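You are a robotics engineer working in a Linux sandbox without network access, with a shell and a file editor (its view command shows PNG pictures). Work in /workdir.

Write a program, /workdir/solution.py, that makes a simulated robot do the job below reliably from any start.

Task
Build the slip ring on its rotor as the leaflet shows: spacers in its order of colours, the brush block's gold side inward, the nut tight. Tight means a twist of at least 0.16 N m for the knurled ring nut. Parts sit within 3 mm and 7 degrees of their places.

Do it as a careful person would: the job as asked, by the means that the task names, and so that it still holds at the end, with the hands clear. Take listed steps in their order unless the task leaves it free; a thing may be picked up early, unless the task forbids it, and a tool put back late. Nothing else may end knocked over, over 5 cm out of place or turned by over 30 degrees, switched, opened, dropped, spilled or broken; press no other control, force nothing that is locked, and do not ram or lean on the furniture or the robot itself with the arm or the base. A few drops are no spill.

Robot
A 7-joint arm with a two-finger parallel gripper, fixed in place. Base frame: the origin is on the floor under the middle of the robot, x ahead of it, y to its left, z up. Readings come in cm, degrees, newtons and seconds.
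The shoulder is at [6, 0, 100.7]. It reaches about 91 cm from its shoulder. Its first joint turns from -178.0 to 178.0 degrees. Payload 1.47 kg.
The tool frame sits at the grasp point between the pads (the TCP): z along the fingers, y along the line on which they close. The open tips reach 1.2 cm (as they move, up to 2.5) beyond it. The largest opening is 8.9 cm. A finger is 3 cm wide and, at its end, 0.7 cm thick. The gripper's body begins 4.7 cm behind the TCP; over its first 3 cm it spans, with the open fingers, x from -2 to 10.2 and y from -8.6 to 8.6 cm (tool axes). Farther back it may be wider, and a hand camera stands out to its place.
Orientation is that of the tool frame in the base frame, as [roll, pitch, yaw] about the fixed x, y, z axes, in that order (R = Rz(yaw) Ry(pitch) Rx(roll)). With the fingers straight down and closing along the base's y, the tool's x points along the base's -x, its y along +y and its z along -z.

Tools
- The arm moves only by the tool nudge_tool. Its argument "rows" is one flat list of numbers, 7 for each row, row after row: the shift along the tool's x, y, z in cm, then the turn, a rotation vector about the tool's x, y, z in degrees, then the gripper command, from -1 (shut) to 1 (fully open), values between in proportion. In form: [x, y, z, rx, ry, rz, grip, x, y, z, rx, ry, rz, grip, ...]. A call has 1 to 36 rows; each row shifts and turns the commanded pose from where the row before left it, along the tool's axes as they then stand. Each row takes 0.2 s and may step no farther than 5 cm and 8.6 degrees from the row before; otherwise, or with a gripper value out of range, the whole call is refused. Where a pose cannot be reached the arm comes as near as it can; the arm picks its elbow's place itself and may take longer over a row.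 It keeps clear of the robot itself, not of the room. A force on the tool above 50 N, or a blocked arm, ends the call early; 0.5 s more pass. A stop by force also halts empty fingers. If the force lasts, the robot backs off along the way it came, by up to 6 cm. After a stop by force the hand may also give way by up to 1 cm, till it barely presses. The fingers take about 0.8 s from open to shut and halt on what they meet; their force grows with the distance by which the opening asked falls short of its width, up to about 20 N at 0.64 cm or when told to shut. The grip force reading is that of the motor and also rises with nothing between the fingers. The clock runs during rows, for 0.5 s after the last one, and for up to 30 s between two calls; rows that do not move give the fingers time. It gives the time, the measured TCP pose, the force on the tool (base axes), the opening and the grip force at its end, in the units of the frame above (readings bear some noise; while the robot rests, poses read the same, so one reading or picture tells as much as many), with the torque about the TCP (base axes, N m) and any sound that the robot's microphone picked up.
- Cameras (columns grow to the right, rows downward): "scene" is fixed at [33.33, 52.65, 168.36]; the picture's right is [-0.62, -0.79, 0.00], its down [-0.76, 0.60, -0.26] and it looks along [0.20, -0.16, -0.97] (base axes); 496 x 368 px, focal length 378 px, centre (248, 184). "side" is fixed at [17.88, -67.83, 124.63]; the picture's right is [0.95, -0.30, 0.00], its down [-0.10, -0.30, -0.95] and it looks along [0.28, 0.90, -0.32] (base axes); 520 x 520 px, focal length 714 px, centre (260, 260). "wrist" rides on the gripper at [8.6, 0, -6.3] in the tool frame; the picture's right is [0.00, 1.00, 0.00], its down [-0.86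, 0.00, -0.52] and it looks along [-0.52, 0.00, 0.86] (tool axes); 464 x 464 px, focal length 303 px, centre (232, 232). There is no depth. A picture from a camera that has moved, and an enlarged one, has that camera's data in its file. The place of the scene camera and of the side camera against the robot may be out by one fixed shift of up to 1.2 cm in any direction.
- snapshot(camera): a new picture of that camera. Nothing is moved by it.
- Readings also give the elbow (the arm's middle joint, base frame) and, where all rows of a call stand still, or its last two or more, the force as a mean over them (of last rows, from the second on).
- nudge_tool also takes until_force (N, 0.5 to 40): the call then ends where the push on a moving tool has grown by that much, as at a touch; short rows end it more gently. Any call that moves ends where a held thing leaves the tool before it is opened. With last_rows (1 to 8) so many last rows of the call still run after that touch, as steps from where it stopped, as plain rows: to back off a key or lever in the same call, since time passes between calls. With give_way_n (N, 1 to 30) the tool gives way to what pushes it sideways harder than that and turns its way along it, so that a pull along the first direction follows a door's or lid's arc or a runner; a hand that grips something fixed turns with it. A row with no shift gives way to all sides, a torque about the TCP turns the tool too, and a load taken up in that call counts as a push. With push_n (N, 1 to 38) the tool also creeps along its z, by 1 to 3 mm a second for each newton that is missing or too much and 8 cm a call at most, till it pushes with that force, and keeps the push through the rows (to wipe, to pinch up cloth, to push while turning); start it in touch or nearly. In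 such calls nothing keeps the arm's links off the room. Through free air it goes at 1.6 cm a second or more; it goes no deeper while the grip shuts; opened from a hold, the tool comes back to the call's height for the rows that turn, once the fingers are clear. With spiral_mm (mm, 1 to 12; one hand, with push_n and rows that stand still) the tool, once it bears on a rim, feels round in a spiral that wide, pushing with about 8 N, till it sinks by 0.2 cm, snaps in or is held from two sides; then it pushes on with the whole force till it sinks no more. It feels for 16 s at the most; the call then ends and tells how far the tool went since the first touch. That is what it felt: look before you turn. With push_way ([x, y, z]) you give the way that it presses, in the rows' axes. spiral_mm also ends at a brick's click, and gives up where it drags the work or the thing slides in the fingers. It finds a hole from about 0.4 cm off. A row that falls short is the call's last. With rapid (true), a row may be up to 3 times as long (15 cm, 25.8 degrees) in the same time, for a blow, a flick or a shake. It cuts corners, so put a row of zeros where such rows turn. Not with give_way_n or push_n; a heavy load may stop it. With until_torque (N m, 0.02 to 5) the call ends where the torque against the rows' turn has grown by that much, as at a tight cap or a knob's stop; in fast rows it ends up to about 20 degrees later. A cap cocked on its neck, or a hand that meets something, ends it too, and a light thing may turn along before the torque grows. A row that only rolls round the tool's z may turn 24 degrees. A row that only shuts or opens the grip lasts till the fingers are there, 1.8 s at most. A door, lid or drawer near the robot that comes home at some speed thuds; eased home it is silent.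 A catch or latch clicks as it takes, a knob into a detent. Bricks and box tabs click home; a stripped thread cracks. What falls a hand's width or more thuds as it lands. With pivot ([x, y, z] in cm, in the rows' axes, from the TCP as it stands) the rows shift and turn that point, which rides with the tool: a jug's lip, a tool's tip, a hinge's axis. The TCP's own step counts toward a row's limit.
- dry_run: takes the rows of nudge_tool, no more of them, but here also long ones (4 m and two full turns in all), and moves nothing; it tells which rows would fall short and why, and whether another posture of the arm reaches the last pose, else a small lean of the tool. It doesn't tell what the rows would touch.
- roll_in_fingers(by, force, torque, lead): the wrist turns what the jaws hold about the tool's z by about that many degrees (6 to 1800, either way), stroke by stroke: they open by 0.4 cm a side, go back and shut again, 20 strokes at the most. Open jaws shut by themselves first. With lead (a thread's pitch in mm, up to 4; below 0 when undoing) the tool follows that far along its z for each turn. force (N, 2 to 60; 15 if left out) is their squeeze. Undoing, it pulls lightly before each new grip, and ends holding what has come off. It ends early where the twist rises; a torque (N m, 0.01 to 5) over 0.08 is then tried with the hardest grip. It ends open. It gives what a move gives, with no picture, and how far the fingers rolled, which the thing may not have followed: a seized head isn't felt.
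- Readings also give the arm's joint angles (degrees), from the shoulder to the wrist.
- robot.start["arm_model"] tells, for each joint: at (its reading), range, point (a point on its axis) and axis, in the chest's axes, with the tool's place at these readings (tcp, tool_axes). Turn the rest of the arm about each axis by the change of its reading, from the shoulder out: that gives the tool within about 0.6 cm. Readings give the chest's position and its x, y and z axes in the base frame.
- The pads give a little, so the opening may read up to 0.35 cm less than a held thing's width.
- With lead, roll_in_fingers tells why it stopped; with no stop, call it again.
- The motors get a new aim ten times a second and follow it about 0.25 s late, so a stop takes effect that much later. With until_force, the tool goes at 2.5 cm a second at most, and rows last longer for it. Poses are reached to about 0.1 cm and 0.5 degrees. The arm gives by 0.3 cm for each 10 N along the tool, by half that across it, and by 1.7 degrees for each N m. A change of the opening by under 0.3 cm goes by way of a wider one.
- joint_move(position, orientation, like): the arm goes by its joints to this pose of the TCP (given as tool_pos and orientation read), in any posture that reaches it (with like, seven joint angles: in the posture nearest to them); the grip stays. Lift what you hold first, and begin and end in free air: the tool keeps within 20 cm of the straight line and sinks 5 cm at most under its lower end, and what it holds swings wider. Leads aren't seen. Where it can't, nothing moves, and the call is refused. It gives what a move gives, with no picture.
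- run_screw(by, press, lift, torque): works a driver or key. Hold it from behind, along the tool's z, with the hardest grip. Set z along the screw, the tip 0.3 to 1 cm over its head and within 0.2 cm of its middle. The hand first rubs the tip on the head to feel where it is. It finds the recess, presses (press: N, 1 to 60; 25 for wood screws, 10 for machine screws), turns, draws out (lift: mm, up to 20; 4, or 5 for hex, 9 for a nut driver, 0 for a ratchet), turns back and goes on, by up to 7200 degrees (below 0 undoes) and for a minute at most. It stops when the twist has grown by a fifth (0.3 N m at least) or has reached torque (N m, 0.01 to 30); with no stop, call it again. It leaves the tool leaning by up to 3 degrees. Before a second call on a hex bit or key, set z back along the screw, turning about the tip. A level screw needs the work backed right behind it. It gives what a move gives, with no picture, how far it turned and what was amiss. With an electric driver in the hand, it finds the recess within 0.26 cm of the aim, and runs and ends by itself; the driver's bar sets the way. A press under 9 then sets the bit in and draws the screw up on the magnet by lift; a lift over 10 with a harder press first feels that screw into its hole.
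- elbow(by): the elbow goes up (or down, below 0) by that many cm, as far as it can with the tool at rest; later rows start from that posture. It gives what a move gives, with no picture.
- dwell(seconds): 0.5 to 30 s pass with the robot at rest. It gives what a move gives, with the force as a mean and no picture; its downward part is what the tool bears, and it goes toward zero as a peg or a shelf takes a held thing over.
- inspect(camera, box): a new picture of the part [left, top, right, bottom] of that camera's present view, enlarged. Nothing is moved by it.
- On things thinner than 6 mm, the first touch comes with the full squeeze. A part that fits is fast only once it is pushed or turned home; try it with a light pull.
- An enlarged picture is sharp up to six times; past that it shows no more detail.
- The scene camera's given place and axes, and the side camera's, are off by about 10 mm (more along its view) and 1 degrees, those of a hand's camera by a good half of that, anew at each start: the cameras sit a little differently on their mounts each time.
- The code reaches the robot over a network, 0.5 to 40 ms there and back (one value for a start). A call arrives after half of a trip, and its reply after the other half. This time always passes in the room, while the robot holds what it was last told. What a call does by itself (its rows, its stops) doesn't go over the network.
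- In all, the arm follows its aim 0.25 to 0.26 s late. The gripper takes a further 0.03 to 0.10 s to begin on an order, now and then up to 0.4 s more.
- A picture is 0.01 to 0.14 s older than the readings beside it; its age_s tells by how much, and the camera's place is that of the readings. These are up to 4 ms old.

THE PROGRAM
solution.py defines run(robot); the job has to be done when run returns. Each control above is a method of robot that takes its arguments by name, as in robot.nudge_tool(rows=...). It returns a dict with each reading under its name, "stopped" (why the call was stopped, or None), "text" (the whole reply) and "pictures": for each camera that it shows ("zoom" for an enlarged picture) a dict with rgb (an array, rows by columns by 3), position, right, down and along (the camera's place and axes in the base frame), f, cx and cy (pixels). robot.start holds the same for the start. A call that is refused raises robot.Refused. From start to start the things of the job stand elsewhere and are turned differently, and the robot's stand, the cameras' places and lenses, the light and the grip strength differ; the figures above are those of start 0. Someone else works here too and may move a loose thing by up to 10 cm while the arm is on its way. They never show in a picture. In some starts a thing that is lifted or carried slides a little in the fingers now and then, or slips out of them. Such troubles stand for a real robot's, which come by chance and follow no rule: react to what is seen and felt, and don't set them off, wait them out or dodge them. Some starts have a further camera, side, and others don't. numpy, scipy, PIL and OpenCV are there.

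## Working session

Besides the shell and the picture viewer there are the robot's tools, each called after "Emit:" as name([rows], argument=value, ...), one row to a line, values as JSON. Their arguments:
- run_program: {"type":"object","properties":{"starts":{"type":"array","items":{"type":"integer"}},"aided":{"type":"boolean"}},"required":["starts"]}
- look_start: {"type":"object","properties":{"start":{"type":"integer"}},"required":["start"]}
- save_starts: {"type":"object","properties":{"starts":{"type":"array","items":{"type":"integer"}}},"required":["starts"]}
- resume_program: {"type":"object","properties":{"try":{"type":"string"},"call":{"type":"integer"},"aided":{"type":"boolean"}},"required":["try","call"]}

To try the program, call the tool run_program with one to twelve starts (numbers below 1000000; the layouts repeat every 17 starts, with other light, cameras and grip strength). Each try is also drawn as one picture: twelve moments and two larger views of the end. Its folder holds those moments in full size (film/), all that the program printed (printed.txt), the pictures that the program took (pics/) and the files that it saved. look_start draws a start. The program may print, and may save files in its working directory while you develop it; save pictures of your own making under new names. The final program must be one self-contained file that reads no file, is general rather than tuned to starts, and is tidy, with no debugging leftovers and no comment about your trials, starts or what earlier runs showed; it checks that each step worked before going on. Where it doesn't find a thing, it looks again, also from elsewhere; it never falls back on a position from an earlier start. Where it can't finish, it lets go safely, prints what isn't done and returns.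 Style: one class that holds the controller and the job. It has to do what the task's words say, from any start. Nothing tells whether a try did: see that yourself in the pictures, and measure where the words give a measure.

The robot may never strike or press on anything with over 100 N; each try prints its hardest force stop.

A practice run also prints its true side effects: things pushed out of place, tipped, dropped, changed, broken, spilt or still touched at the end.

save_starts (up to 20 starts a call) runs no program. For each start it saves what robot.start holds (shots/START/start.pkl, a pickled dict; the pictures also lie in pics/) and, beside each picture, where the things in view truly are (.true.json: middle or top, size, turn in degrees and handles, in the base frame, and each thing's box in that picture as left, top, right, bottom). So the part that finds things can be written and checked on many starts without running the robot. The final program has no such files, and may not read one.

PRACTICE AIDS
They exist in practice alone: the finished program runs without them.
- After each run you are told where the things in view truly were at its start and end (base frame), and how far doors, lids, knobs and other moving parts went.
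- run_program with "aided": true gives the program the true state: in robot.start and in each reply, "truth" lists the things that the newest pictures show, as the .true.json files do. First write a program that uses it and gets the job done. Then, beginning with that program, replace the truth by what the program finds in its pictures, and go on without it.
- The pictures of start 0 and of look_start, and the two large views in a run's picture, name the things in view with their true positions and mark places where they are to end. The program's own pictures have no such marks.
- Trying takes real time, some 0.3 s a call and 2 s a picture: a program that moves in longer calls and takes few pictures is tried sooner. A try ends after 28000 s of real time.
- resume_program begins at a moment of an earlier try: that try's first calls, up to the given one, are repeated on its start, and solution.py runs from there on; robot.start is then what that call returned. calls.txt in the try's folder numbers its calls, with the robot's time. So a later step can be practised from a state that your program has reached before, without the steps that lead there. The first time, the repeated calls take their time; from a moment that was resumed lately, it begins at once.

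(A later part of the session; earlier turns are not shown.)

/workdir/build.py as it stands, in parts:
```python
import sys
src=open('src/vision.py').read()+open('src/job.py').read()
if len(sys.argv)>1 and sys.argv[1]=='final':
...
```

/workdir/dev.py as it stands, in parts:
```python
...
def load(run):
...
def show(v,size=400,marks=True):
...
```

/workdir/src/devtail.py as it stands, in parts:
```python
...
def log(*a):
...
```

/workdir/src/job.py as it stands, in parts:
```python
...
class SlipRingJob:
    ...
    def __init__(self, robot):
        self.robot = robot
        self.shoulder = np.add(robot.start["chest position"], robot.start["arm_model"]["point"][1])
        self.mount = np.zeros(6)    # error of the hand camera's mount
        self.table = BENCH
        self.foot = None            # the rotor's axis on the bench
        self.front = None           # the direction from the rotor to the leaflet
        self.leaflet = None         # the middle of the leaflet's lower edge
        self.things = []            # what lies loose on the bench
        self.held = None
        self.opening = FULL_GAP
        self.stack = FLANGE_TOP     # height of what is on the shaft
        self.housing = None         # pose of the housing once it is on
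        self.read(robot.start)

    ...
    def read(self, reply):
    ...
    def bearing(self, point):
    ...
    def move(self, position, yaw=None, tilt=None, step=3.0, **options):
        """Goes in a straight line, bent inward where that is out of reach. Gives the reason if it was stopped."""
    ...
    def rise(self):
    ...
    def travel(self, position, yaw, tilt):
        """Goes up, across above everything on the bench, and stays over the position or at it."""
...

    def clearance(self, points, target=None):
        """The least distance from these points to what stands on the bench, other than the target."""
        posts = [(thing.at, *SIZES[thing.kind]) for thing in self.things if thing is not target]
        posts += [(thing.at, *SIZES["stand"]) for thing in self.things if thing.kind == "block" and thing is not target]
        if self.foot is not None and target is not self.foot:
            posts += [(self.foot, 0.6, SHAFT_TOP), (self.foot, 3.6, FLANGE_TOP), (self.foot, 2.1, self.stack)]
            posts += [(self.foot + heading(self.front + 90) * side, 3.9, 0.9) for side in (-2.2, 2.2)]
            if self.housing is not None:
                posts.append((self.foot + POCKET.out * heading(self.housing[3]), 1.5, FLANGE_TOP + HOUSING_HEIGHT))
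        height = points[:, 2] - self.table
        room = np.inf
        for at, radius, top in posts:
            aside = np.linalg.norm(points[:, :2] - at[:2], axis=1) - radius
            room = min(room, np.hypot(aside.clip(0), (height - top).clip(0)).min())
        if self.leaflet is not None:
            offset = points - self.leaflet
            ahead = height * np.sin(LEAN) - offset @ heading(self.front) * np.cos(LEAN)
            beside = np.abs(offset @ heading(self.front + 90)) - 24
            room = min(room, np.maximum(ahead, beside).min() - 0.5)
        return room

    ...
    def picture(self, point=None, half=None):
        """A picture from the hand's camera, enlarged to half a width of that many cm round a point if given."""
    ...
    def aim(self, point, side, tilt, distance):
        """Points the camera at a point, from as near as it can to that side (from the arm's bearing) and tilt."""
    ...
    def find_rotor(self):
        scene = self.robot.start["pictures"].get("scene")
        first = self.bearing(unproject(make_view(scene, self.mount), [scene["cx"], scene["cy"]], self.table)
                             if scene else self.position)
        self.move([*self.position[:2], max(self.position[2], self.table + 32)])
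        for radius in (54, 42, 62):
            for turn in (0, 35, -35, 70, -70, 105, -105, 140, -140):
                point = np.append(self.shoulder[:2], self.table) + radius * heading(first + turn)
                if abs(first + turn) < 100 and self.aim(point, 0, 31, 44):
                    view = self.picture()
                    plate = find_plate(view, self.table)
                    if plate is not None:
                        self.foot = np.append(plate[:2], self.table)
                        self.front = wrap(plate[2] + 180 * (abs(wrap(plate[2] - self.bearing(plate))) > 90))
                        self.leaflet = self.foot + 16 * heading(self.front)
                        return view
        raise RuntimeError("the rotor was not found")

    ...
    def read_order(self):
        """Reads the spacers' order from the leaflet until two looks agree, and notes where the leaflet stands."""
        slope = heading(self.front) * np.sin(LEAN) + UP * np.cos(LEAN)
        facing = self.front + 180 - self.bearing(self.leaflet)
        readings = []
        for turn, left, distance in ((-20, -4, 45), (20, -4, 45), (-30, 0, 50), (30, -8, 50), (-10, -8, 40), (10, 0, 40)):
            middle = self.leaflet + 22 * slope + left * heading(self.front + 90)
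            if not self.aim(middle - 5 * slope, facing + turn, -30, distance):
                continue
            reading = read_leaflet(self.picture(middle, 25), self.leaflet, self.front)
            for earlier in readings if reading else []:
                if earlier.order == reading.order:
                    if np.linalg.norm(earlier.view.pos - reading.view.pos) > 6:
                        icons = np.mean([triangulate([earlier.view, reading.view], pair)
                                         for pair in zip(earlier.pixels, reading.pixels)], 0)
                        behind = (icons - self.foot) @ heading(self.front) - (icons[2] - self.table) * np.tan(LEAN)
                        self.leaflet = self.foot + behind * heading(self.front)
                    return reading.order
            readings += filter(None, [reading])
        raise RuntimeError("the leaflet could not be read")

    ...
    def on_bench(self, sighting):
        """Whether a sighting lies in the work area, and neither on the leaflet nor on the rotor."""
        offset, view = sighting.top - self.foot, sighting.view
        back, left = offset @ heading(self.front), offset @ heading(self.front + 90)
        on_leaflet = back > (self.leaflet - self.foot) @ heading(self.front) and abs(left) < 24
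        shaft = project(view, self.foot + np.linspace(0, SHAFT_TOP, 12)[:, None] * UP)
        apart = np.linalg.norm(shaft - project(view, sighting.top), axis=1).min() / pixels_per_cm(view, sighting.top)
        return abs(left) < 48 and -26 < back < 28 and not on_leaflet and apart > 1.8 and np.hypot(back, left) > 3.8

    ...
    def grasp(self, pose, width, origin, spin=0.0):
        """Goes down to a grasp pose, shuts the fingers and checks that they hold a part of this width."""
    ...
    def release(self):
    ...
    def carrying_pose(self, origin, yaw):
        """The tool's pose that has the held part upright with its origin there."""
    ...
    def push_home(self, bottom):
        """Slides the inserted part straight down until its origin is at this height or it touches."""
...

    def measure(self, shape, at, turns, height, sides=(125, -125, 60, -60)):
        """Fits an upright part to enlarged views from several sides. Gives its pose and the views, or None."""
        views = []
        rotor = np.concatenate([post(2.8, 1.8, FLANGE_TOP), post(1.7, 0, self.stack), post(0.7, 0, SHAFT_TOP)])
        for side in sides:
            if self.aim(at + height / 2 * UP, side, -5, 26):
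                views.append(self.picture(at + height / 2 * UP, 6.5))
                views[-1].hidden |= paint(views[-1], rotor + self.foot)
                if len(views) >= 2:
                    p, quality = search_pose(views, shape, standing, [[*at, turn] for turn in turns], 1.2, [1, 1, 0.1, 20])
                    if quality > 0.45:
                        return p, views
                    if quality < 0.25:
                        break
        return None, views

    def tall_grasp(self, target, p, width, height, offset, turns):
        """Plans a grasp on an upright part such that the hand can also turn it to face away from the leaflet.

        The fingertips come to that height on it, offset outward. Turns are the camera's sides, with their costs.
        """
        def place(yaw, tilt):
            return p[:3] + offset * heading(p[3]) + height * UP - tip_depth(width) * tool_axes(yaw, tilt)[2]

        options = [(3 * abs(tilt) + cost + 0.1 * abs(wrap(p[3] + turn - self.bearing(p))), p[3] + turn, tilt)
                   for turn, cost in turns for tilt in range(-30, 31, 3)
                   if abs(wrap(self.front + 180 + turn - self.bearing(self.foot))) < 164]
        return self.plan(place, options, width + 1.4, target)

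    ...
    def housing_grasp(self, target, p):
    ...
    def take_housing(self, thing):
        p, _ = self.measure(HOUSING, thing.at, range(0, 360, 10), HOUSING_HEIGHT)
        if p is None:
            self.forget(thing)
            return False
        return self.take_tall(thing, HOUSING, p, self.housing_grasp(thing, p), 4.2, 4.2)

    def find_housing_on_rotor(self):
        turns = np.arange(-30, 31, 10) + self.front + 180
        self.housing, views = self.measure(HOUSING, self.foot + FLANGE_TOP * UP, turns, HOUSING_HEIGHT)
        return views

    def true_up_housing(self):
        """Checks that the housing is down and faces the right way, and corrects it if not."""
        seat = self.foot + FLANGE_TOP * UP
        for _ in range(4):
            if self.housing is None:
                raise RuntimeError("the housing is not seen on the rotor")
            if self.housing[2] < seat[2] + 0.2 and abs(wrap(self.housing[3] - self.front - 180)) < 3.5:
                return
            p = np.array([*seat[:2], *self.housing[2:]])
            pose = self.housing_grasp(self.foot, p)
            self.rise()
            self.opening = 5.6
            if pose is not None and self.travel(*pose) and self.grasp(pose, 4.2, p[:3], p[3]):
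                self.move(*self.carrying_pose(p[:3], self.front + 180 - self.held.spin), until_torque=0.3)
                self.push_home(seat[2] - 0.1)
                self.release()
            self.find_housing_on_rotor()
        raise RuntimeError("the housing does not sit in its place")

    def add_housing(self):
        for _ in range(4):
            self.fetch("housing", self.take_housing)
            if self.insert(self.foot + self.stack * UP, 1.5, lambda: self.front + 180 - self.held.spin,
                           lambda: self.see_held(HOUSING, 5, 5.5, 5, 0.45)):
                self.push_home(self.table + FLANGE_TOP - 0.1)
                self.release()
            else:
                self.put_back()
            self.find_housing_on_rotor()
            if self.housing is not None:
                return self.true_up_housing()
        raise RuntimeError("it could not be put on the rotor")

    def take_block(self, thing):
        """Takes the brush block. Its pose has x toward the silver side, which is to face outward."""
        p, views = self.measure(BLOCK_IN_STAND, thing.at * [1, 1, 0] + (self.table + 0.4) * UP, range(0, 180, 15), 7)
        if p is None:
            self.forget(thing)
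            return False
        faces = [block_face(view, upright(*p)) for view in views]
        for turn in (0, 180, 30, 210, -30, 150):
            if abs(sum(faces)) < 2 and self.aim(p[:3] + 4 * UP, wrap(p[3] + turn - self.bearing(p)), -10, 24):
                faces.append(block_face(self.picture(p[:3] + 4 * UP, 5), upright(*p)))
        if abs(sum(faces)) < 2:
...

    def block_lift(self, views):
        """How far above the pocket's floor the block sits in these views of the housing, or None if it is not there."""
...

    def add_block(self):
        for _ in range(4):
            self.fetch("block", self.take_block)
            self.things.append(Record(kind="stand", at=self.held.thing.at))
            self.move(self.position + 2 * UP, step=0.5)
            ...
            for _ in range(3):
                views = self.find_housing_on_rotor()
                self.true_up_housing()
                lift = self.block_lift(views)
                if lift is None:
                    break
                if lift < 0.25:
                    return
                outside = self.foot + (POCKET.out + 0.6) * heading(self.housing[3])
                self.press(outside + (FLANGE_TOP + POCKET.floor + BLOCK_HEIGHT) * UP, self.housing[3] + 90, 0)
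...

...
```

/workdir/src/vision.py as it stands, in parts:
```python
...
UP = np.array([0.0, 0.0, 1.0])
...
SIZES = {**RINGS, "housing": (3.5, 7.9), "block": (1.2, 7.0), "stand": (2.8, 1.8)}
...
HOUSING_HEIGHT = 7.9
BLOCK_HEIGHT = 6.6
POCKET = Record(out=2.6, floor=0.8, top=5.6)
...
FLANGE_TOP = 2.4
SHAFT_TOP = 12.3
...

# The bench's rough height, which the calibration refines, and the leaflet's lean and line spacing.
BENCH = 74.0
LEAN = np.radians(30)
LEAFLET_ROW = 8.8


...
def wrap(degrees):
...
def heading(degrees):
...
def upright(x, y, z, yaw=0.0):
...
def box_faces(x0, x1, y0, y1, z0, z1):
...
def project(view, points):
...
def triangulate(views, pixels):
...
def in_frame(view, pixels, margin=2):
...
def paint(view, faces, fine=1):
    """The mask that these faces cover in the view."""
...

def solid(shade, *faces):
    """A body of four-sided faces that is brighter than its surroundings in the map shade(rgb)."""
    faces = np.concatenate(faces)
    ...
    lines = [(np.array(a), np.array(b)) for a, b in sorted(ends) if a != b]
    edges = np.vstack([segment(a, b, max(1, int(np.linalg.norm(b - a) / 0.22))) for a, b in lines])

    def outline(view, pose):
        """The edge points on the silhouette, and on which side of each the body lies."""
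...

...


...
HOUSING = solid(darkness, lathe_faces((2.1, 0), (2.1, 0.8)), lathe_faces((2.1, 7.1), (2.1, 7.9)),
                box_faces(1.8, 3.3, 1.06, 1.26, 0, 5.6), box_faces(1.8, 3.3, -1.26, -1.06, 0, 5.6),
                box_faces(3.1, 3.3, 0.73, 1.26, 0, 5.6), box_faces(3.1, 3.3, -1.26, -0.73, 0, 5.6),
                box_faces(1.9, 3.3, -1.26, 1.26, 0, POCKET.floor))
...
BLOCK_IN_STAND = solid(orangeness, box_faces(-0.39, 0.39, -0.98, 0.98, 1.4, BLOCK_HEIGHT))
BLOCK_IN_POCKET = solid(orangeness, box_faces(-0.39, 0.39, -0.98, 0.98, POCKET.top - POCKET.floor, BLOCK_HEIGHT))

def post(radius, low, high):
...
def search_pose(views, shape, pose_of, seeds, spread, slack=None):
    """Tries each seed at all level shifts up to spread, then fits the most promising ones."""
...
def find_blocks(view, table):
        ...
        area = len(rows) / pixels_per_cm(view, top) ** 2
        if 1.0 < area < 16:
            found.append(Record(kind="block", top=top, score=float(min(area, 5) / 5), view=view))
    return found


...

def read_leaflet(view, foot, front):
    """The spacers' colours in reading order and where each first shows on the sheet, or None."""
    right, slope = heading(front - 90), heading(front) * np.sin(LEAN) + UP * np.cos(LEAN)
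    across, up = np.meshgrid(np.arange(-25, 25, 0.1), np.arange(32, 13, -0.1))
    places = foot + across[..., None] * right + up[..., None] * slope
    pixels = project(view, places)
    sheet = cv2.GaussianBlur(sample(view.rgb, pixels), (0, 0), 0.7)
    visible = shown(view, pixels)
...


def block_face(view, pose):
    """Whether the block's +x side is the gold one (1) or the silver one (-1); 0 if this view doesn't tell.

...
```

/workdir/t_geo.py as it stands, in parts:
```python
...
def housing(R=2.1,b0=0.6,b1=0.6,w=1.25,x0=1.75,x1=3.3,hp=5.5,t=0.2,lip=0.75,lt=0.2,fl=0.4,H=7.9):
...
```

View /workdir/v/a.png

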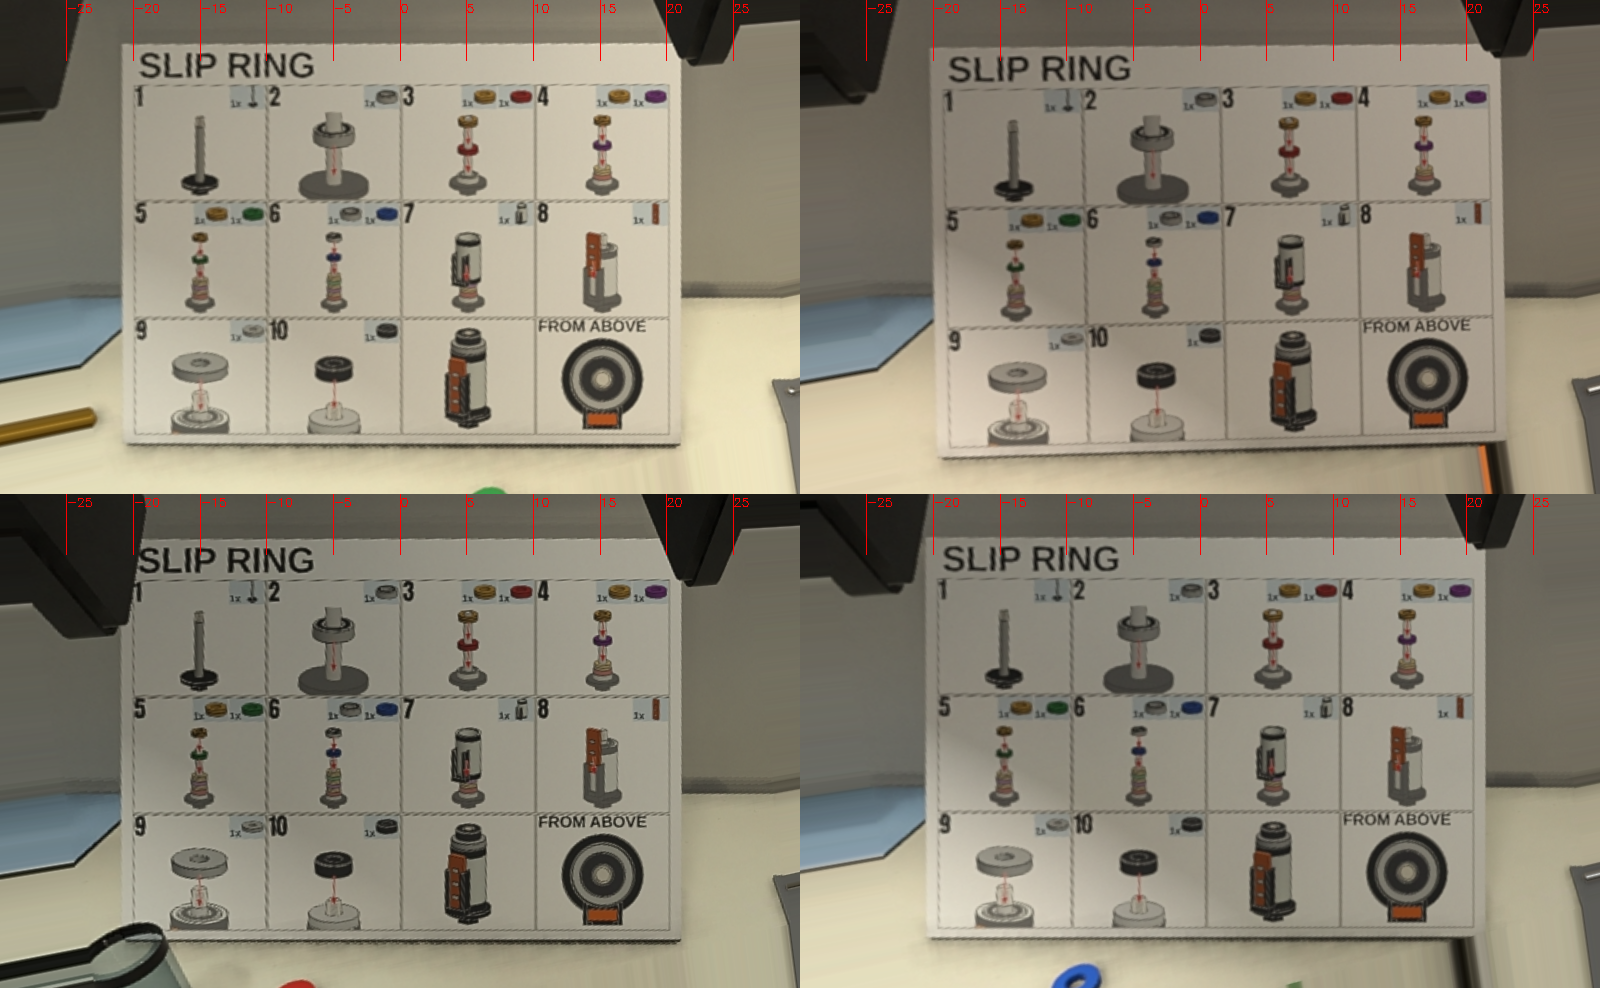

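```bash
cd /workdir && python3 - <<'E'
import re
v=open('src/vision.py').read(); j=open('src/job.py').read()
def rep(s,a,b,n=1):
    assert s.count(a)>=1,a
    assert n is None or s.count(a)==n,(s.count(a),a)
    return s.replace(a,b)
v=rep(v,'''# The bench's rough height, which the calibration refines, and the leaflet's lean and line spacing.
BENCH = 74.0
LEAN = np.radians(30)
LEAFLET_ROW = 8.8
''','''# The bench's rough height, which the calibration refines.
BENCH = 74.0

# The leaflet: its lean, half its width, its line spacing, and how far right of its middle the spacers show.
LEAN = np.radians(30)
LEAFLET = Record(half=21.3, line=8.8, icons=4.05)
''')
v=rep(v,'LEAFLET_ROW','LEAFLET.line')
v=rep(v,'''def solid(shade, *faces):
    """A body of four-sided faces that is brighter than its surroundings in the map shade(rgb)."""''','''def solid(shade, *faces, above=-1.0):
    """A body of four-sided faces, brighter than its surroundings in the map shade(rgb) and seen above a height."""''')
v=rep(v,'''/ 0.22))) for a, b in lines])
''','''/ 0.22))) for a, b in lines])
    edges = edges[edges[:, 2] > above]
''')
v=rep(v,'box_faces(-0.39, 0.39, -0.98, 0.98, POCKET.top - POCKET.floor, BLOCK_HEIGHT))','box_faces(-0.39, 0.39, -0.98, 0.98, 0, BLOCK_HEIGHT), above=5.1)')
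v=rep(v,'''        if 1.0 < area < 16:
''','''        if 1.0 < area < 16 and in_frame(view, np.stack([cols, rows], -1)).all() and not view.hidden[rows, cols].any():
''')
v=rep(v,'''def read_leaflet(view, foot, front):''','''def read_leaflet(view, pose):''')
v=rep(v,'''    right, slope = heading(front - 90), heading(front) * np.sin(LEAN) + UP * np.cos(LEAN)
    across, up = np.meshgrid(np.arange(-25, 25, 0.1), np.arange(32, 13, -0.1))
    places = foot + across[..., None] * right + up[..., None] * slope
    pixels = project(view, places)
''','''    across, up = np.meshgrid(np.arange(-25, 25, 0.1), np.arange(32, 13, -0.1))
    pixels = project(view, np.stack([up * np.sin(LEAN), -across, up * np.cos(LEAN)], -1) @ pose.axes + pose.origin)
''')
v=rep(v,'''def block_face(view, pose):''','''def leaflet_pose(first, second, table):
    """The middle of the leaflet's lower edge and the way it leans, from two readings made at different places."""
    icons = np.array([triangulate([first.view, second.view], pair) for pair in zip(first.pixels, second.pixels)])
    along = icons[1] - icons[0] + icons[3] - icons[2]
    back = np.degrees(np.arctan2(along[1], along[0])) + 90
    middle = icons.mean(0) + LEAFLET.icons * heading(back + 90)
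    return upright(*middle - (middle[2] - table) * (np.tan(LEAN) * heading(back) + UP), back)


def block_face(view, pose):''')
open('src/vision.py','w').write(v)

j=rep(j,"self.leaflet = None         # the middle of the leaflet's lower edge","self.leaflet = None         # pose of the middle of the leaflet's lower edge")
j=rep(j,'''        posts = [(thing.at, *SIZES[thing.kind]) for thing in self.things if thing is not target]
        posts += [(thing.at, *SIZES["stand"]) for thing in self.things if thing.kind == "block" and thing is not target]
''','''        things = [thing for thing in self.things if thing is not target and self.credible(thing, target)]
        posts = [(thing.at, *SIZES[thing.kind]) for thing in things]
        posts += [(thing.at, *SIZES["stand"]) for thing in things if thing.kind == "block"]
''')
j=rep(j,'''    def clearance(self, points, target=None):''','''    def credible(self, thing, target):
        """There is only one housing and one brush block, so their weaker sightings are not in the way."""
        if thing.kind not in ("housing", "block"):
            return True
        rivals = [other for other in self.things if other.kind == thing.kind]
        return all(other is not target and other.score < 2 * thing.score for other in rivals)

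    def clearance(self, points, target=None):''')
j=rep(j,'''            offset = points - self.leaflet
            ahead = height * np.sin(LEAN) - offset @ heading(self.front) * np.cos(LEAN)
            beside = np.abs(offset @ heading(self.front + 90)) - 24
            room = min(room, np.maximum(ahead, beside).min() - 0.5)
''','''            back, left, _ = self.leaflet.axes @ (points - self.leaflet.origin).T
            ahead = height * np.sin(LEAN) - back * np.cos(LEAN)
            room = min(room, np.maximum(ahead, np.abs(left) - LEAFLET.half).min() - 0.5)
''')
j=rep(j,'self.leaflet = self.foot + 16 * heading(self.front)','self.leaflet = upright(*self.foot + 16 * heading(self.front), self.front)',2)
a=j.index('        slope = heading(self.front) * np.sin(LEAN)'); b=j.index('        raise RuntimeError("the leaflet could not be read")')
j=j[:a]+'''        slope = np.array([np.sin(LEAN), 0, np.cos(LEAN)]) @ self.leaflet.axes
        facing = self.front + 180 - self.bearing(self.leaflet.origin)
        readings = []
        for turn, left, distance in ((-20, -4, 45), (20, -4, 45), (-30, 0, 50), (30, -8, 50), (-10, -8, 40), (10, 0, 40)):
            middle = self.leaflet.origin + 22 * slope + left * self.leaflet.axes[1]
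            if not self.aim(middle - 5 * slope, facing + turn, -30, distance):
                continue
            reading = read_leaflet(self.picture(middle, 25), self.leaflet)
            for earlier in readings if reading else []:
                if earlier.order == reading.order and np.linalg.norm(earlier.view.pos - reading.view.pos) > 6:
                    self.leaflet = leaflet_pose(earlier, reading, self.table)
                    return reading.order
            readings += filter(None, [reading])
'''+j[b:]
j=rep(j,'''        on_leaflet = back > (self.leaflet - self.foot) @ heading(self.front) and abs(left) < 24
''','''        behind, beside, _ = self.leaflet.axes @ (sighting.top - self.leaflet.origin)
        on_leaflet = behind > 0 and abs(beside) < LEAFLET.half + 1
''')
a=j.index('    def measure(self'); b=j.index('    def tall_grasp')
j=j[:a]+'''    def measure(self, shape, middle, seeds, spread, slack):
        """Fits an upright part to enlarged views from several sides. Gives its pose, or None, and the views."""
        views = []
        rotor = np.concatenate([post(2.8, 1.8, FLANGE_TOP), post(1.7, 0, self.stack), post(0.7, 0, SHAFT_TOP)])
        for side in (125, -125, 60, -60):
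            if self.aim(middle, side, -5, 26):
                views.append(self.picture(middle, 6.5))
                views[-1].hidden |= paint(views[-1], rotor + self.foot)
                if len(views) >= 2:
                    p, quality = search_pose(views, shape, standing, seeds, spread, slack)
                    if quality > 0.45:
                        return p, views
                    if quality < 0.25:
                        break
        return None, views

    def measure_standing(self, shape, at, turns):
        return self.measure(shape, at + 3.8 * UP, [[*at, turn] for turn in turns], 1.2, [1, 1, 0.1, 20])

'''+j[b:]
j=rep(j,'self.measure(HOUSING, thing.at, range(0, 360, 10), HOUSING_HEIGHT)','self.measure_standing(HOUSING, thing.at, range(0, 360, 10))')
j=rep(j,'self.measure(BLOCK_IN_STAND, thing.at * [1, 1, 0] + (self.table + 0.4) * UP, range(0, 180, 15), 7)','self.measure_standing(BLOCK_IN_STAND, np.append(thing.at[:2], self.table + 0.4), range(0, 180, 15))')
a=j.index('    def find_housing_on_rotor'); b=j.index('    def add_housing')
j=j[:a]+'''    def see_housing(self):
        """Measures the housing on the rotor while its pocket is empty."""
        turns = np.arange(-30, 31, 10) + self.front + 180
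        self.housing, _ = self.measure_standing(HOUSING, self.foot + FLANGE_TOP * UP, turns)
        return self.housing

    def true_up_housing(self, look):
        """Corrects the housing until it is down and faces the right way; look() measures it anew."""
        seat = self.foot + FLANGE_TOP * UP
        for _ in range(4):
            if self.housing[2] < seat[2] + 0.2 and abs(wrap(self.housing[3] - self.front - 180)) < 4:
                return
            p = np.array([*seat[:2], *self.housing[2:]])
            pose = self.housing_grasp(self.foot, p)
            self.rise()
            self.opening = 5.6
            if pose is not None and self.travel(*pose) and self.grasp(pose, 4.2, p[:3], p[3]):
                self.move(*self.carrying_pose(p[:3], self.front + 180 - self.held.spin), until_torque=0.3)
                self.push_home(seat[2] - 0.1)
                self.release()
            if look() is None:
                break
        raise RuntimeError("the housing does not sit in its place")

'''+j[b:]
j=rep(j,'''            self.find_housing_on_rotor()
            if self.housing is not None:
                return self.true_up_housing()
''','''            if self.see_housing() is not None:
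                return self.true_up_housing(self.see_housing)
''')
a=j.index('    def block_lift'); b=j.index('    def add_block')
j=j[:a]+'''    def block_lift(self):
        """How far above the pocket's floor the block sits, or None. Its place also tells the housing's turn."""
        floor = self.housing[:3] + POCKET.floor * UP
        seeds = [[*floor + POCKET.out * heading(turn) + lift * UP, turn]
                 for turn in self.front + 180 + np.arange(-30, 31, 10) for lift in np.arange(0, 4.5, 0.5)]
        p, _ = self.measure(BLOCK_IN_POCKET, floor + 5 * UP, seeds, 0.4, [0.3, 0.3, 0.5, 5])
        if p is None or abs(np.linalg.norm((p[:3] - floor)[:2]) - POCKET.out) > 0.35:
            return None
        self.housing[3] = np.degrees(np.arctan2(p[1] - floor[1], p[0] - floor[0]))
        return p[2] - floor[2]

'''+j[b:]
j=rep(j,'''                views = self.find_housing_on_rotor()
                self.true_up_housing()
                lift = self.block_lift(views)
                if lift is None:
                    break
                if lift < 0.25:
                    return
''','''                lift = self.block_lift()
                if lift is None:
                    break
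                if lift < 0.25:
                    return self.true_up_housing(self.block_lift)
''')
j=rep(j,'''            self.find_housing_on_rotor()
            self.true_up_housing()
''','''            if self.block_lift() is None:
                raise RuntimeError("the brush block is not seen in its pocket")
            self.true_up_housing(self.block_lift)
''')
j=rep(j,'Record(kind="stand", at=self.held.thing.at)','Record(kind="stand", at=self.held.thing.at)')
open('src/job.py','w').write(j)
E
cat > t_blk.py <<'E'
from dev import *
import re
out=[]
for run,pairs in [('012_start101',[(69,70),(71,72)]),('012_start115',[(78,79),(80,81)]),('012_start100',None)]:
    L=open(f'runs/{run}/log.txt').read()
    m=re.search(r'END foot \[([^\]]*)\] front (\S+) leaflet \[([^\]]*)\]',L)
    foot=np.array(m[1].split(),float); front=float(m[2]); V=load(run)
    pairs=(pairs or [])+[(len(V)-2,len(V)-1)]
    floor=foot+(2.4+.8)*UP
    seeds = [[*floor + POCKET.out * heading(turn) + lift * UP, turn] for turn in front + 180 + np.arange(-30, 31, 10) for lift in np.arange(0, 4.5, 0.5)]
    for a,b in pairs:
        t=time.time(); p,q=search_pose([V[a],V[b]],BLOCK_IN_POCKET,standing,seeds,0.4,[.3,.3,.5,5]); d=p[:3]-floor
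        print(run,a,f'q{q:.2f} r{np.hypot(*d[:2]):.2f} ang{np.degrees(np.arctan2(d[1],d[0]))%360:.1f} yaw{p[3]:.1f} lift{d[2]:.2f} {time.time()-t:.1f}s')
E
python3 t_blk.py; cat build.py
```

```text
012_start101 69 q0.86 r2.62 ang224.8 yaw224.2 lift-0.05 0.4s
012_start101 71 q0.93 r2.62 ang204.2 yaw207.0 lift-0.03 0.4s
012_start101 77 q0.97 r2.66 ang222.9 yaw225.1 lift-0.07 0.4s
012_start115 78 q0.80 r2.64 ang223.9 yaw224.1 lift-0.07 0.5s
012_start115 80 q0.95 r2.65 ang215.9 yaw217.6 lift-0.09 0.3s
012_start115 86 q0.86 r2.62 ang218.0 yaw217.6 lift-0.08 0.3s
012_start100 98 q0.77 r2.78 ang224.8 yaw225.6 lift-0.03 0.3s
import sys
src=open('src/vision.py').read()+open('src/job.py').read()
if len(sys.argv)>1 and sys.argv[1]=='final':
    open('solution.py','w').write(src)
else:
    main=open(sys.argv[1]).read() if len(sys.argv)>1 else 'def DEV_MAIN(job): job.run()\n'
    tr=open('src/trace.txt').read()
    open('solution.py','w').write(src+'\n'+tr+'\n'+main+open('src/devtail.py').read())
compile(open('solution.py').read(),'s','exec')
```

```bash
cd /workdir && sed -i 's/        floor = self.housing\[:3\] + POCKET.floor \* UP/        floor = self.foot + (FLANGE_TOP + POCKET.floor) * UP/' src/job.py && python3 build.py
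```

```text
(no output)
```

Emit:
run_program(starts=[107,103,109,110,111,113])

```text
start 107: the program ran to its end; ended at 712 s after 323 calls; force stops 0; side effects: none; picture: runs/013_start107/film.png
truly, at the start (base frame, cm): ball bearing middle [18.9, 55.8, 74.5], turned -164.0 degrees; red spacer middle [32.7, 39.0, 74.4], turned -90.0 degrees; brass contact ring middle [40.2, 74.7, 74.4], turned 14.0 degrees; purple spacer middle [53.3, 49.2, 74.4], turned 19.0 degrees; brass contact ring middle [32.7, 60.4, 74.4], turned 89.0 degrees; green spacer middle [58.9, 45.6, 74.4], turned -123.0 degrees; brass contact ring middle [32.2, 48.0, 74.4], turned 154.0 degrees; blue spacer middle [35.6, 67.8, 74.4], turned 51.0 degrees; ball bearing middle [41.6, 52.4, 74.5], turned -27.0 degrees; clear housing middle [50.8, 26.9, 77.9], turned -140.0 degrees; orange brush block middle [62.9, 31.8, 77.7], turned -15.0 degrees; end cover middle [56.1, 15.8, 74.4], turned 131.0 degrees; knurled ring nut middle [56.5, 35.6, 74.6], turned -61.0 degrees; slip ring rotor middle [44.9, 42.1, 80.4], turned -45.0 degrees
truly, at the end (base frame, cm): ball bearing middle [44.9, 42.1, 83.7], turned 169.0 degrees; red spacer middle [44.9, 42.1, 77.8], turned -95.0 degrees; brass contact ring middle [44.9, 42.1, 82.0], turned 26.0 degrees; purple spacer middle [44.9, 42.1, 79.5], turned 71.0 degrees; brass contact ring middle [44.9, 42.1, 80.3], turned 71.0 degrees; green spacer middle [44.9, 42.0, 81.1], turned -54.0 degrees; brass contact ring middle [44.9, 42.0, 78.6], turned 145.0 degrees; blue spacer middle [44.9, 42.1, 82.8], turned 33.0 degrees; ball bearing middle [44.9, 42.1, 76.9], turned -50.0 degrees; clear housing middle [44.5, 41.7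, 80.3], turned -44.0 degrees; orange brush block middle [43.1, 40.2, 80.5], turned -44.0 degrees; end cover middle [44.9, 42.1, 84.7], turned 162.0 degrees; knurled ring nut middle [44.9, 42.1, 85.8], turned -2.0 degrees; slip ring rotor middle [44.9, 42.1, 80.4], turned -44.0 degrees; brush stand middle [62.9, 31.8, 74.9], turned -15.0 degrees; leaflet middle [64.3, 61.4, 87.3], turned -45.0 degrees
The slip ring is built and its nut is tight.

start 103: the program ran to its end; ended at 725 s after 327 calls; force stops 0; side effects: none; picture: runs/013_start103/film.png
truly, at the start (base frame, cm): ball bearing middle [28.5, 31.4, 74.5], turned 9.0 degrees; red spacer middle [50.6, 30.5, 74.4], turned -163.0 degrees; brass contact ring middle [35.0, 44.3, 74.4], turned 167.0 degrees; purple spacer middle [15.5, 45.1, 74.4], turned -66.0 degrees; brass contact ring middle [48.9, 42.3, 74.4], turned -71.0 degrees; green spacer middle [24.1, 58.3, 74.4], turned 166.0 degrees; brass contact ring middle [20.9, 53.0, 74.4], turned -34.0 degrees; blue spacer middle [29.3, 47.3, 74.4], turned -65.0 degrees; ball bearing middle [14.0, 52.0, 74.5], turned 37.0 degrees; clear housing middle [57.0, 15.3, 77.9], turned 138.0 degrees; orange brush block middle [59.2, 25.5, 77.7], turned -42.0 degrees; end cover middle [39.6, 49.4, 74.4], turned 81.0 degrees; knurled ring nut middle [43.0, 25.4, 74.6], turned -76.0 degrees; scrap tray middle [1.8, 59.0, 75.4], turned -45.0 degrees; black clamp knob middle [-9.5, 68.9, 83.2], turned -45.0 degrees; blue contact lid middle [-9.5, 68.9, 81.7], turned -45.0 degrees
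truly, at the end (base frame, cm): ball bearing middle [37.9, 35.0, 76.9], turned 3.0 degrees; red spacer middle [37.9, 35.0, 77.8], turned -145.0 degrees; brass contact ring middle [37.9, 35.0, 80.3], turned 139.0 degrees; purple spacer middle [37.8, 35.0, 79.5], turned -98.0 degrees; brass contact ring middle [37.9, 35.0, 78.6], turned 96.0 degrees; green spacer middle [37.8, 35.0, 81.1], turned 142.0 degrees; brass contact ring middle [37.8, 35.0, 82.0], turned -50.0 degrees; blue spacer middle [37.8, 35.0, 82.8], turned -79.0 degrees; ball bearing middle [37.9, 35.0, 83.7], turned 4.0 degrees; clear housing middle [37.5, 34.6, 80.3], turned -46.0 degrees; orange brush block middle [36.0, 33.2, 80.5], turned -44.0 degrees; end cover middle [37.9, 35.0, 84.7], turned -7.0 degrees; knurled ring nut middle [37.8, 35.0, 85.8], turned -48.0 degrees; slip ring rotor middle [37.8, 35.0, 80.4], turned -45.0 degrees; brush stand middle [59.3, 25.6, 74.9], turned -42.0 degrees; leaflet middle [57.2, 54.4, 87.3], turned -45.0 degrees
The slip ring is built and its nut is tight.

start 109: the program ran to its end; ended at 788 s after 350 calls; force stops 0; side effects: none; picture: runs/013_start109/film.png
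truly, at the start (base frame, cm): ball bearing middle [27.8, 34.1, 74.5], turned -95.0 degrees; red spacer middle [32.1, 28.5, 74.4], turned 107.0 degrees; brass contact ring middle [22.1, 49.6, 74.4], turned 84.0 degrees; purple spacer middle [36.4, 43.8, 74.4], turned -74.0 degrees; brass contact ring middle [16.9, 37.8, 74.4], turned -17.0 degrees; green spacer middle [8.6, 47.1, 74.4], turned -99.0 degrees; brass contact ring middle [24.1, 55.7, 74.4], turned -86.0 degrees; blue spacer middle [23.3, 42.0, 74.4], turned -143.0 degrees; ball bearing middle [41.0, 47.8, 74.5], turned -111.0 degrees; clear housing middle [41.5, 19.5, 77.9], turned 88.0 degrees; orange brush block middle [54.5, 36.9, 77.7], turned -51.0 degrees; end cover middle [57.1, 26.6, 74.4], turned 57.0 degrees; knurled ring nut middle [44.6, 12.0, 74.6], turned -111.0 degrees; slip ring rotor middle [37.8, 35.0, 80.4], turned -45.0 degrees; scrap tray middle [1.8, 59.0, 75.4], turned -45.0 degrees; black clamp knob middle [-9.5, 68.9, 83.2], turned -45.0 degrees
truly, at the end (base frame, cm): ball bearing middle [37.9, 35.0, 76.9], turned -106.0 degrees; red spacer middle [37.9, 35.0, 77.8], turned 74.0 degrees; brass contact ring middle [37.8, 35.0, 80.3], turned 62.0 degrees; purple spacer middle [37.8, 35.0, 79.5], turned -121.0 degrees; brass contact ring middle [37.9, 35.0, 78.6], turned -30.0 degrees; green spacer middle [37.8, 35.0, 81.1], turned -136.0 degrees; brass contact ring middle [37.8, 35.0, 82.0], turned -108.0 degrees; blue spacer middle [37.8, 35.0, 82.8], turned -154.0 degrees; ball bearing middle [37.8, 35.0, 83.7], turned 167.0 degrees; clear housing middle [37.5, 34.6, 80.3], turned -43.0 degrees; orange brush block middle [36.1, 33.1, 80.5], turned -44.0 degrees; end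 cover middle [37.8, 35.0, 84.7], turned 99.0 degrees; knurled ring nut middle [37.8, 35.0, 85.8], turned -76.0 degrees; slip ring rotor middle [37.8, 35.0, 80.4], turned -44.0 degrees; brush stand middle [54.6, 36.8, 74.9], turned -51.0 degrees; leaflet middle [56.0, 54.3, 87.3], turned -46.0 degrees
The slip ring is built and its nut is tight.

start 110: the program ran to its end; ended at 751 s after 323 calls; force stops 0; side effects: none; picture: runs/013_start110/film.png
truly, at the start (base frame, cm): ball bearing middle [30.2, 58.1, 74.5], turned -28.0 degrees; red spacer middle [49.1, 23.1, 74.4], turned 12.0 degrees; brass contact ring middle [62.6, 32.7, 74.4], turned 66.0 degrees; purple spacer middle [33.4, 36.6, 74.4], turned 124.0 degrees; brass contact ring middle [38.2, 47.4, 74.4], turned -56.0 degrees; green spacer middle [38.2, 39.6, 74.4], turned -139.0 degrees; brass contact ring middle [44.8, 51.4, 74.4], turned -162.0 degrees; blue spacer middle [43.8, 62.3, 74.4], turned -161.0 degrees; ball bearing middle [29.1, 41.8, 74.5], turned -122.0 degrees; clear housing middle [41.7, 30.8, 77.9], turned 41.0 degrees; orange brush block middle [61.2, 14.2, 77.7], turned -28.0 degrees; end cover middle [76.4, 21.4, 74.4], turned -4.0 degrees; knurled ring nut middle [58.9, 25.9, 74.6], turned -118.0 degrees; slip ring rotor middle [52.0, 35.0, 80.4], turned -45.0 degrees; leaflet middle [71.8, 53.1, 87.3], turned -45.0 degrees
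truly, at the end (base frame, cm): ball bearing middle [51.9, 35.0, 83.7], turned -55.0 degrees; red spacer middle [52.0, 35.0, 77.8], turned 40.0 degrees; brass contact ring middle [52.0, 35.0, 78.6], turned 76.0 degrees; purple spacer middle [52.0, 35.0, 79.5], turned -19.0 degrees; brass contact ring middle [51.9, 35.0, 82.0], turned -72.0 degrees; green spacer middle [52.0, 35.0, 81.1], turned 179.0 degrees; brass contact ring middle [52.0, 35.0, 80.3], turned -176.0 degrees; blue spacer middle [52.0, 35.0, 82.8], turned -168.0 degrees; ball bearing middle [52.0, 35.0, 76.9], turned -164.0 degrees; clear housing middle [51.5, 34.5, 80.3], turned -42.0 degrees; orange brush block middle [50.1, 33.0, 80.5], turned -42.0 degrees; end cover middle [52.0, 35.0, 84.7], turned 18.0 degrees; knurled ring nut middle [52.0, 35.0, 85.8], turned -101.0 degrees; slip ring rotor middle [52.0, 35.0, 80.4], turned -44.0 degrees; brush stand middle [61.2, 14.2, 74.9], turned -28.0 degrees; leaflet middle [71.8, 53.1, 87.3], turned -45.0 degrees
The slip ring is built and its nut is tight.

start 111: the program ran to its end; ended at 159 s after 36 calls; force stops 0; side effects: none; picture: runs/013_start111/film.png
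truly, at the start (base frame, cm): ball bearing middle [28.7, 44.9, 74.5], turned 36.0 degrees; red spacer middle [13.1, 44.5, 74.4], turned -79.0 degrees; brass contact ring middle [35.5, 24.7, 74.4], turned 105.0 degrees; purple spacer middle [42.2, 28.6, 74.4], turned 151.0 degrees; brass contact ring middle [45.0, 38.1, 74.4], turned -96.0 degrees; green spacer middle [21.3, 41.8, 74.4], turned -37.0 degrees; brass contact ring middle [16.4, 57.2, 74.4], turned 110.0 degrees; blue spacer middle [34.8, 46.5, 74.4], turned -158.0 degrees; ball bearing middle [8.2, 38.7, 74.5], turned 57.0 degrees; clear housing middle [39.7, 19.7, 77.9], turned 47.0 degrees; orange brush block middle [49.1, 27.1, 77.7], turned -40.0 degrees; end cover middle [31.9, 14.7, 74.4], turned 59.0 degrees; knurled ring nut middle [36.0, 39.0, 74.6], turned 44.0 degrees; slip ring rotor middle [30.8, 35.0, 80.4], turned -45.0 degrees; leaflet middle [50.1, 54.4, 87.3], turned -45.0 degrees; brush stand middle [49.1, 27.1, 74.9], turned -40.0 degrees
truly, at the end (base frame, cm): ball bearing middle [28.7, 44.9, 74.5], turned 36.0 degrees; red spacer middle [13.1, 44.5, 74.4], turned -79.0 degrees; brass contact ring middle [35.5, 24.7, 74.4], turned 105.0 degrees; purple spacer middle [42.2, 28.6, 74.4], turned 151.0 degrees; brass contact ring middle [45.0, 38.1, 74.4], turned -96.0 degrees; green spacer middle [21.3, 41.8, 74.4], turned -37.0 degrees; brass contact ring middle [16.4, 57.2, 74.4], turned 110.0 degrees; blue spacer middle [34.8, 46.5, 74.4], turned -158.0 degrees; ball bearing middle [8.2, 38.7, 74.5], turned 57.0 degrees; clear housing middle [39.7, 19.7, 77.9], turned 47.0 degrees; orange brush block middle [49.1, 27.1, 77.7], turned -40.0 degrees; end cover middle [31.9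, 14.7, 74.4], turned 59.0 degrees; knurled ring nut middle [36.0, 39.0, 74.6], turned 44.0 degrees; slip ring rotor middle [30.8, 35.0, 80.4], turned -45.0 degrees; brush stand middle [49.1, 27.1, 74.9], turned -40.0 degrees; leaflet middle [50.1, 54.4, 87.3], turned -45.0 degrees
Stopped at the whole slip ring: the hand's camera could not be calibrated. Not done: the whole slip ring.

start 113: the program ran to its end; ended at 366 s after 199 calls; force stops 0; side effects: none; picture: runs/013_start113/film.png
truly, at the start (base frame, cm): ball bearing middle [69.4, 28.0, 74.5], turned 24.0 degrees; red spacer middle [39.8, 60.9, 74.4], turned -125.0 degrees; brass contact ring middle [66.1, 16.5, 74.4], turned 68.0 degrees; purple spacer middle [35.8, 38.1, 74.4], turned -115.0 degrees; brass contact ring middle [39.0, 46.6, 74.4], turned 46.0 degrees; green spacer middle [59.3, 40.9, 74.4], turned 134.0 degrees; brass contact ring middle [47.6, 45.1, 74.4], turned -82.0 degrees; blue spacer middle [33.6, 43.4, 74.4], turned 45.0 degrees; ball bearing middle [60.1, 32.7, 74.5], turned 91.0 degrees; clear housing middle [66.0, 37.9, 77.9], turned -5.0 degrees; orange brush block middle [60.5, 23.9, 77.7], turned -73.0 degrees; end cover middle [64.5, 4.3, 74.4], turned -45.0 degrees; knurled ring nut middle [52.4, 22.7, 74.6], turned 47.0 degrees; scrap tray middle [15.9, 59.0, 75.4], turned -45.0 degrees; black clamp knob middle [4.6, 68.9, 83.2], turned -45.0 degrees; blue contact lid middle [4.6, 68.9, 81.7], turned -45.0 degrees
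truly, at the end (base frame, cm): ball bearing middle [69.4, 28.0, 74.5], turned 24.0 degrees; red spacer middle [52.0, 35.0, 77.8], turned -154.0 degrees; brass contact ring middle [65.8, 16.6, 75.4], turned 12.0 degrees; purple spacer middle [51.9, 35.0, 79.5], turned -167.0 degrees; brass contact ring middle [52.0, 35.0, 80.3], turned 29.0 degrees; green spacer middle [51.9, 35.0, 81.2], turned -7.0 degrees; brass contact ring middle [52.0, 35.0, 78.6], turned -112.0 degrees; blue spacer middle [33.6, 43.4, 74.4], turned 45.0 degrees; ball bearing middle [51.9, 35.0, 76.9], turned 128.0 degrees; clear housing middle [66.0, 37.9, 77.9], turned -5.0 degrees; orange brush block middle [60.5, 23.9, 77.7], turned -73.0 degrees; end cover middle [64.5, 4.3, 74.4], turned -45.0 degrees; knurled ring nut middle [52.4, 22.7, 74.6], turned 47.0 degrees; brush stand middle [60.5, 23.9, 74.9], turned -73.0 degrees; slip ring rotor middle [52.0, 35.0, 80.4], turned -45.0 degrees; blue lead middle [77.1, 6.4, 74.2]
Stopped at brass: no brass could be found and taken. Not done: brass, blue, bearing, housing, block, cover, nut.
```

```bash
cd /workdir; python3 lg.py 013; grep -E "^(calibrate|find_plate|search_pose)" runs/013_start111/log.txt | cut -c1-170 | head -40
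```

```text
== 013_start103 The slip ring is built and its nut is tight. | .35] real 897 cpu 59
 lifts -0.03 0.08 -0.15 0.12 -0.06 0.04 0.08 0.01 -0.13 -0.10 0.15 faces 0 1. 1. nut ['540.0', '540.0', '540.0', '517.0 stopped: the twist at the wrist rose to the torque ask']
 L105 v21 HELD red True [0.03 0.01 2.54] moved [0.01 0.01 0.  ] tilt 1.0 (+1.3) spin -0.0 q 0.97
 L144 v25 HELD brass True [0.11 0.02 2.56] moved [0.04 0.02 0.  ] tilt 1.4 (+1.5) spin -0.0 q 0.99
 L222 v33 HELD brass True [0.06 0.01 2.56] moved [-0.04  0.01  0.  ] tilt 1.7 (+1.6) spin -0.0 q 0.99
 L490 v65 block_lift() -> -0.03
 L510 v67 #278 elbow n0 {'by': 15} t503.6 [39.68, 49.4, 90.75] [179.9, -0.2, 135.7] gap4.06 out of reach, approached as far as the arm can: row 1
 L590 v75 block_lift() -> -0.02
== 013_start107 The slip ring is built and its nut is tight. | .91] real 936 cpu 58
 lifts -0.05 0.09 -0.07 0.00 -0.11 0.12 0.05 -0.02 -0.05 0.04 0.06 faces 0 1. 1. nut ['540.0', '540.0', '540.0', '521.0 stopped: the twist at the wrist rose to the torque ask']
 L310 v42 #167 elbow n0 {'by': 15} t297.0 [44.82, 41.94, 90.17] [-179.7, -0.2, 47.4] gap3.99 out of reach, approached as far as the arm can: row 1
 L484 v65 block_lift() -> -0.05
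 L586 v75 block_lift() -> -0.03
== 013_start109 The slip ring is built and its nut is tight. | .11] real 977 cpu 62
 lifts -0.11 0.00 -0.10 -0.03 -0.02 0.01 0.01 -0.04 -0.11 -0.01 0.12 faces 1. 1. nut ['540.0', '540.0', '540.0', '513.0 stopped: the twist at the wrist rose to the torque ask']
 L168 v29 NEW purple [34.12 50.88] 0.9
 L169 v29 take_ring(<purple at=[36.38 43.74 73.94]>) -> False
 L435 v59 #234 elbow n0 {'by': 15} t422.1 [31.77, 35.75, 95.62] [-179.8, 4.9, 172.8] gap8.9 out of reach, approached as far as the arm can: row 1
 L441 v60 #237 elbow n0 {'by': 15} t431.1 [39.17, 28.91, 95.62] [-180.0, 5.1, -77.3] gap8.9 out of reach, approached as far as the arm can: row 1
 L455 v60 #247 elbow n0 {'by': 15} t447.9 [37.9, 35.02, 90.27] [-179.9, 0.1, 44.9] gap5.37 out of reach, approached as far as the arm can: row 1
 L463 v62 #252 elbow n0 {'by': 15} t461.6 [39.15, 28.93, 95.66] [-180.0, 4.9, -77.2] gap8.89 out of reach, approached as far as the arm can: row 1
 L487 v65 #268 elbow n0 {'by': 15} t497.4 [48.78, 38.88, 93.57] [-180.0, 4.9, 162.3] gap8.87 out of reach, approached as far as the arm can: row 1
 L534 v71 block_lift() -> -0.03
 L632 v81 block_lift() -> -0.11
== 013_start110 The slip ring is built and its nut is tight. | .29] real 969 cpu 62
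 lifts -0.19 0.01 -0.09 0.03 -0.13 -0.01 0.01 -0.04 -0.16 -0.10 0.05 faces 0 1. 1. nut ['540.0', '540.0', '540.0', '521.0 stopped: the twist at the wrist rose to the torque ask']
 L427 v57 #231 elbow n0 {'by': 15} t423.6 [46.16, 36.83, 95.53] [179.9, 4.9, 162.2] gap8.91 out of reach, approached as far as the arm can: row 1
 L474 v64 #256 nudge n4 {'push_n': 8, 'spiral_mm': 3, } t496.0 [49.25, 32.31, 84.44] [-179.7, -0.9, 46.1] gap2.0 the tool went since the first touch: [-0.31, -0.18, -0.07]
 L481 v65 #262 elbow n0 {'by': 15} t504.3 [46.18, 36.93, 97.65] [180.0, 5.1, 162.1] gap8.89 out of reach, approached as far as the arm can: row 1
 L486 v66 block_lift() -> -0.04
 L586 v76 block_lift() -> -0.03
== 013_start111 Stopped at the whole slip ring: the hand's camera could not be calibrated. Not done: the whole slip ring. | 26] real 467 cpu 114
 lifts  faces  nut []

== 013_start113 Stopped at brass: no brass could be found and taken. Not done: brass, blue, bearing, housing, block, cover, nut. | .22] real 559 cpu 71
 lifts -0.20 -0.11 -0.13 -0.01 -0.02 0.00 None None faces  nut []
 L285 v40 #153 nudge n8  t288.5 [66.13, 16.51, 87.28] [-179.7, -0.3, 5.4] gap0.02 stopped in row 8: the held thing left the tool; the commanded pose is now the measured one
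 L288 v40 insert([51.96 35.02 86.31], 1.40) -> False
 L290 v40 put_back() -> None
 L291 v40 thread_ring(brass) -> False
 L297 v43 ring_lift(brass) -> None
 L303 v43 press([51.96 35.02 82.51], 37.31) -> None
 L309 v46 ring_lift(brass) -> None
 L316 v49 NEW nut [52.32 22.8 ] 1.9; blue [33.57 43.4 ] 1.8; bearing [69.34 28.05] 1.8; block [60.5  23.91] 1.2; housing [65.92 38.49] 1.1; cover [64.46  4.37] 0.9
 L325 v53 NEW nut [52.33 22.75] 2.0; blue [33.58 43.35] 1.8; bearing [69.34 28.05] 1.8; cover [64.48  4.33] 1.7; block [60.53 23.95] 1.4; housing [66.06 38.41] 1.1
 L334 v57 NEW bearing [69.34 28.05] 1.8; blue [33.56 43.37] 1.8; cover [64.49  4.37] 1.7; nut [52.32 22.77] 1.7; housing [66.18 38.55] 1.3; block [60.44 23.82] 0.7; brass [96.84 19
 L335 v57 ring_grasp(<brass at=[96.84 19.28 74.01]>) -> None
 L336 v57 approach(<brass at=[96.84 19.28 74.01]>, None) -> False
 L337 v57 take_ring(<brass at=[96.84 19.28 74.01]>) -> False
 L338 v57 ring_grasp(<brass at=[96.84 19.28 74.01]>) -> None
find_plate() -> [30.95 35.45 45.19]
find_plate() -> [30.83 35.2  45.39]
search_pose() -> ([30.87 35.04 73.23], 0.64)
find_plate() -> [30.7  34.85 45.01]
search_pose() -> ([31.24 34.54 72.53], 0.90)
find_plate() -> [30.99 35.05 45.12]
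search_pose() -> ([31.72 35.5  72.86], 0.78)
find_plate() -> [30.83 35.08 45.2 ]
search_pose() -> ([30.9  35.58 72.49], 0.81)
find_plate() -> [30.74 34.91 45.34]
search_pose() -> ([31.32 35.   74.3 ], 0.40)
calibrate() -> ([-0.15  0.03 -1.19  0.33 -0.21 -0.27], [30.77 34.94 74.05], 0.29)
calibrate() -> ([-0.1   0.14 -1.3   0.25 -0.16 -0.25], [30.81 34.96 74.08], 0.24)
find_plate() -> [30.86 34.88 45.05]
search_pose() -> ([30.72 34.91 73.69], 0.72)
calibrate() -> ([-0.1   0.08 -1.29  0.33 -0.15 -0.26], [30.81 34.96 74.02], 0.24)
calibrate() -> ([-0.09  0.08 -1.29  0.33 -0.15 -0.25], [30.81 34.96 74.02], 0.24)
find_plate() -> [30.78 34.97 44.67]
search_pose() -> ([30.82 34.89 73.75], 0.80)
calibrate() -> ([-0.09  0.08 -1.31  0.33 -0.14 -0.23], [30.81 34.96 74.01], 0.24)
calibrate() -> ([-0.08  0.1  -1.31  0.3  -0.13 -0.24], [30.81 34.96 74.02], 0.24)
find_plate() -> [30.81 35.   45.33]
search_pose() -> ([30.93 34.96 73.73], 0.87)
calibrate() -> ([-0.09  0.07 -1.31  0.33 -0.14 -0.25], [30.81 34.97 73.99], 0.23)
calibrate() -> ([-0.09  0.07 -1.31  0.33 -0.15 -0.25], [30.81 34.97 73.98], 0.23)
find_plate() -> [30.82 34.95 44.93]
search_pose() -> ([30.77 35.1  73.73], 0.76)
calibrate() -> ([-0.09  0.05 -1.3   0.36 -0.15 -0.26], [30.82 34.97 73.97], 0.23)
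calibrate() -> ([-0.09  0.06 -1.3   0.35 -0.15 -0.26], [30.82 34.97 73.97], 0.22)
```

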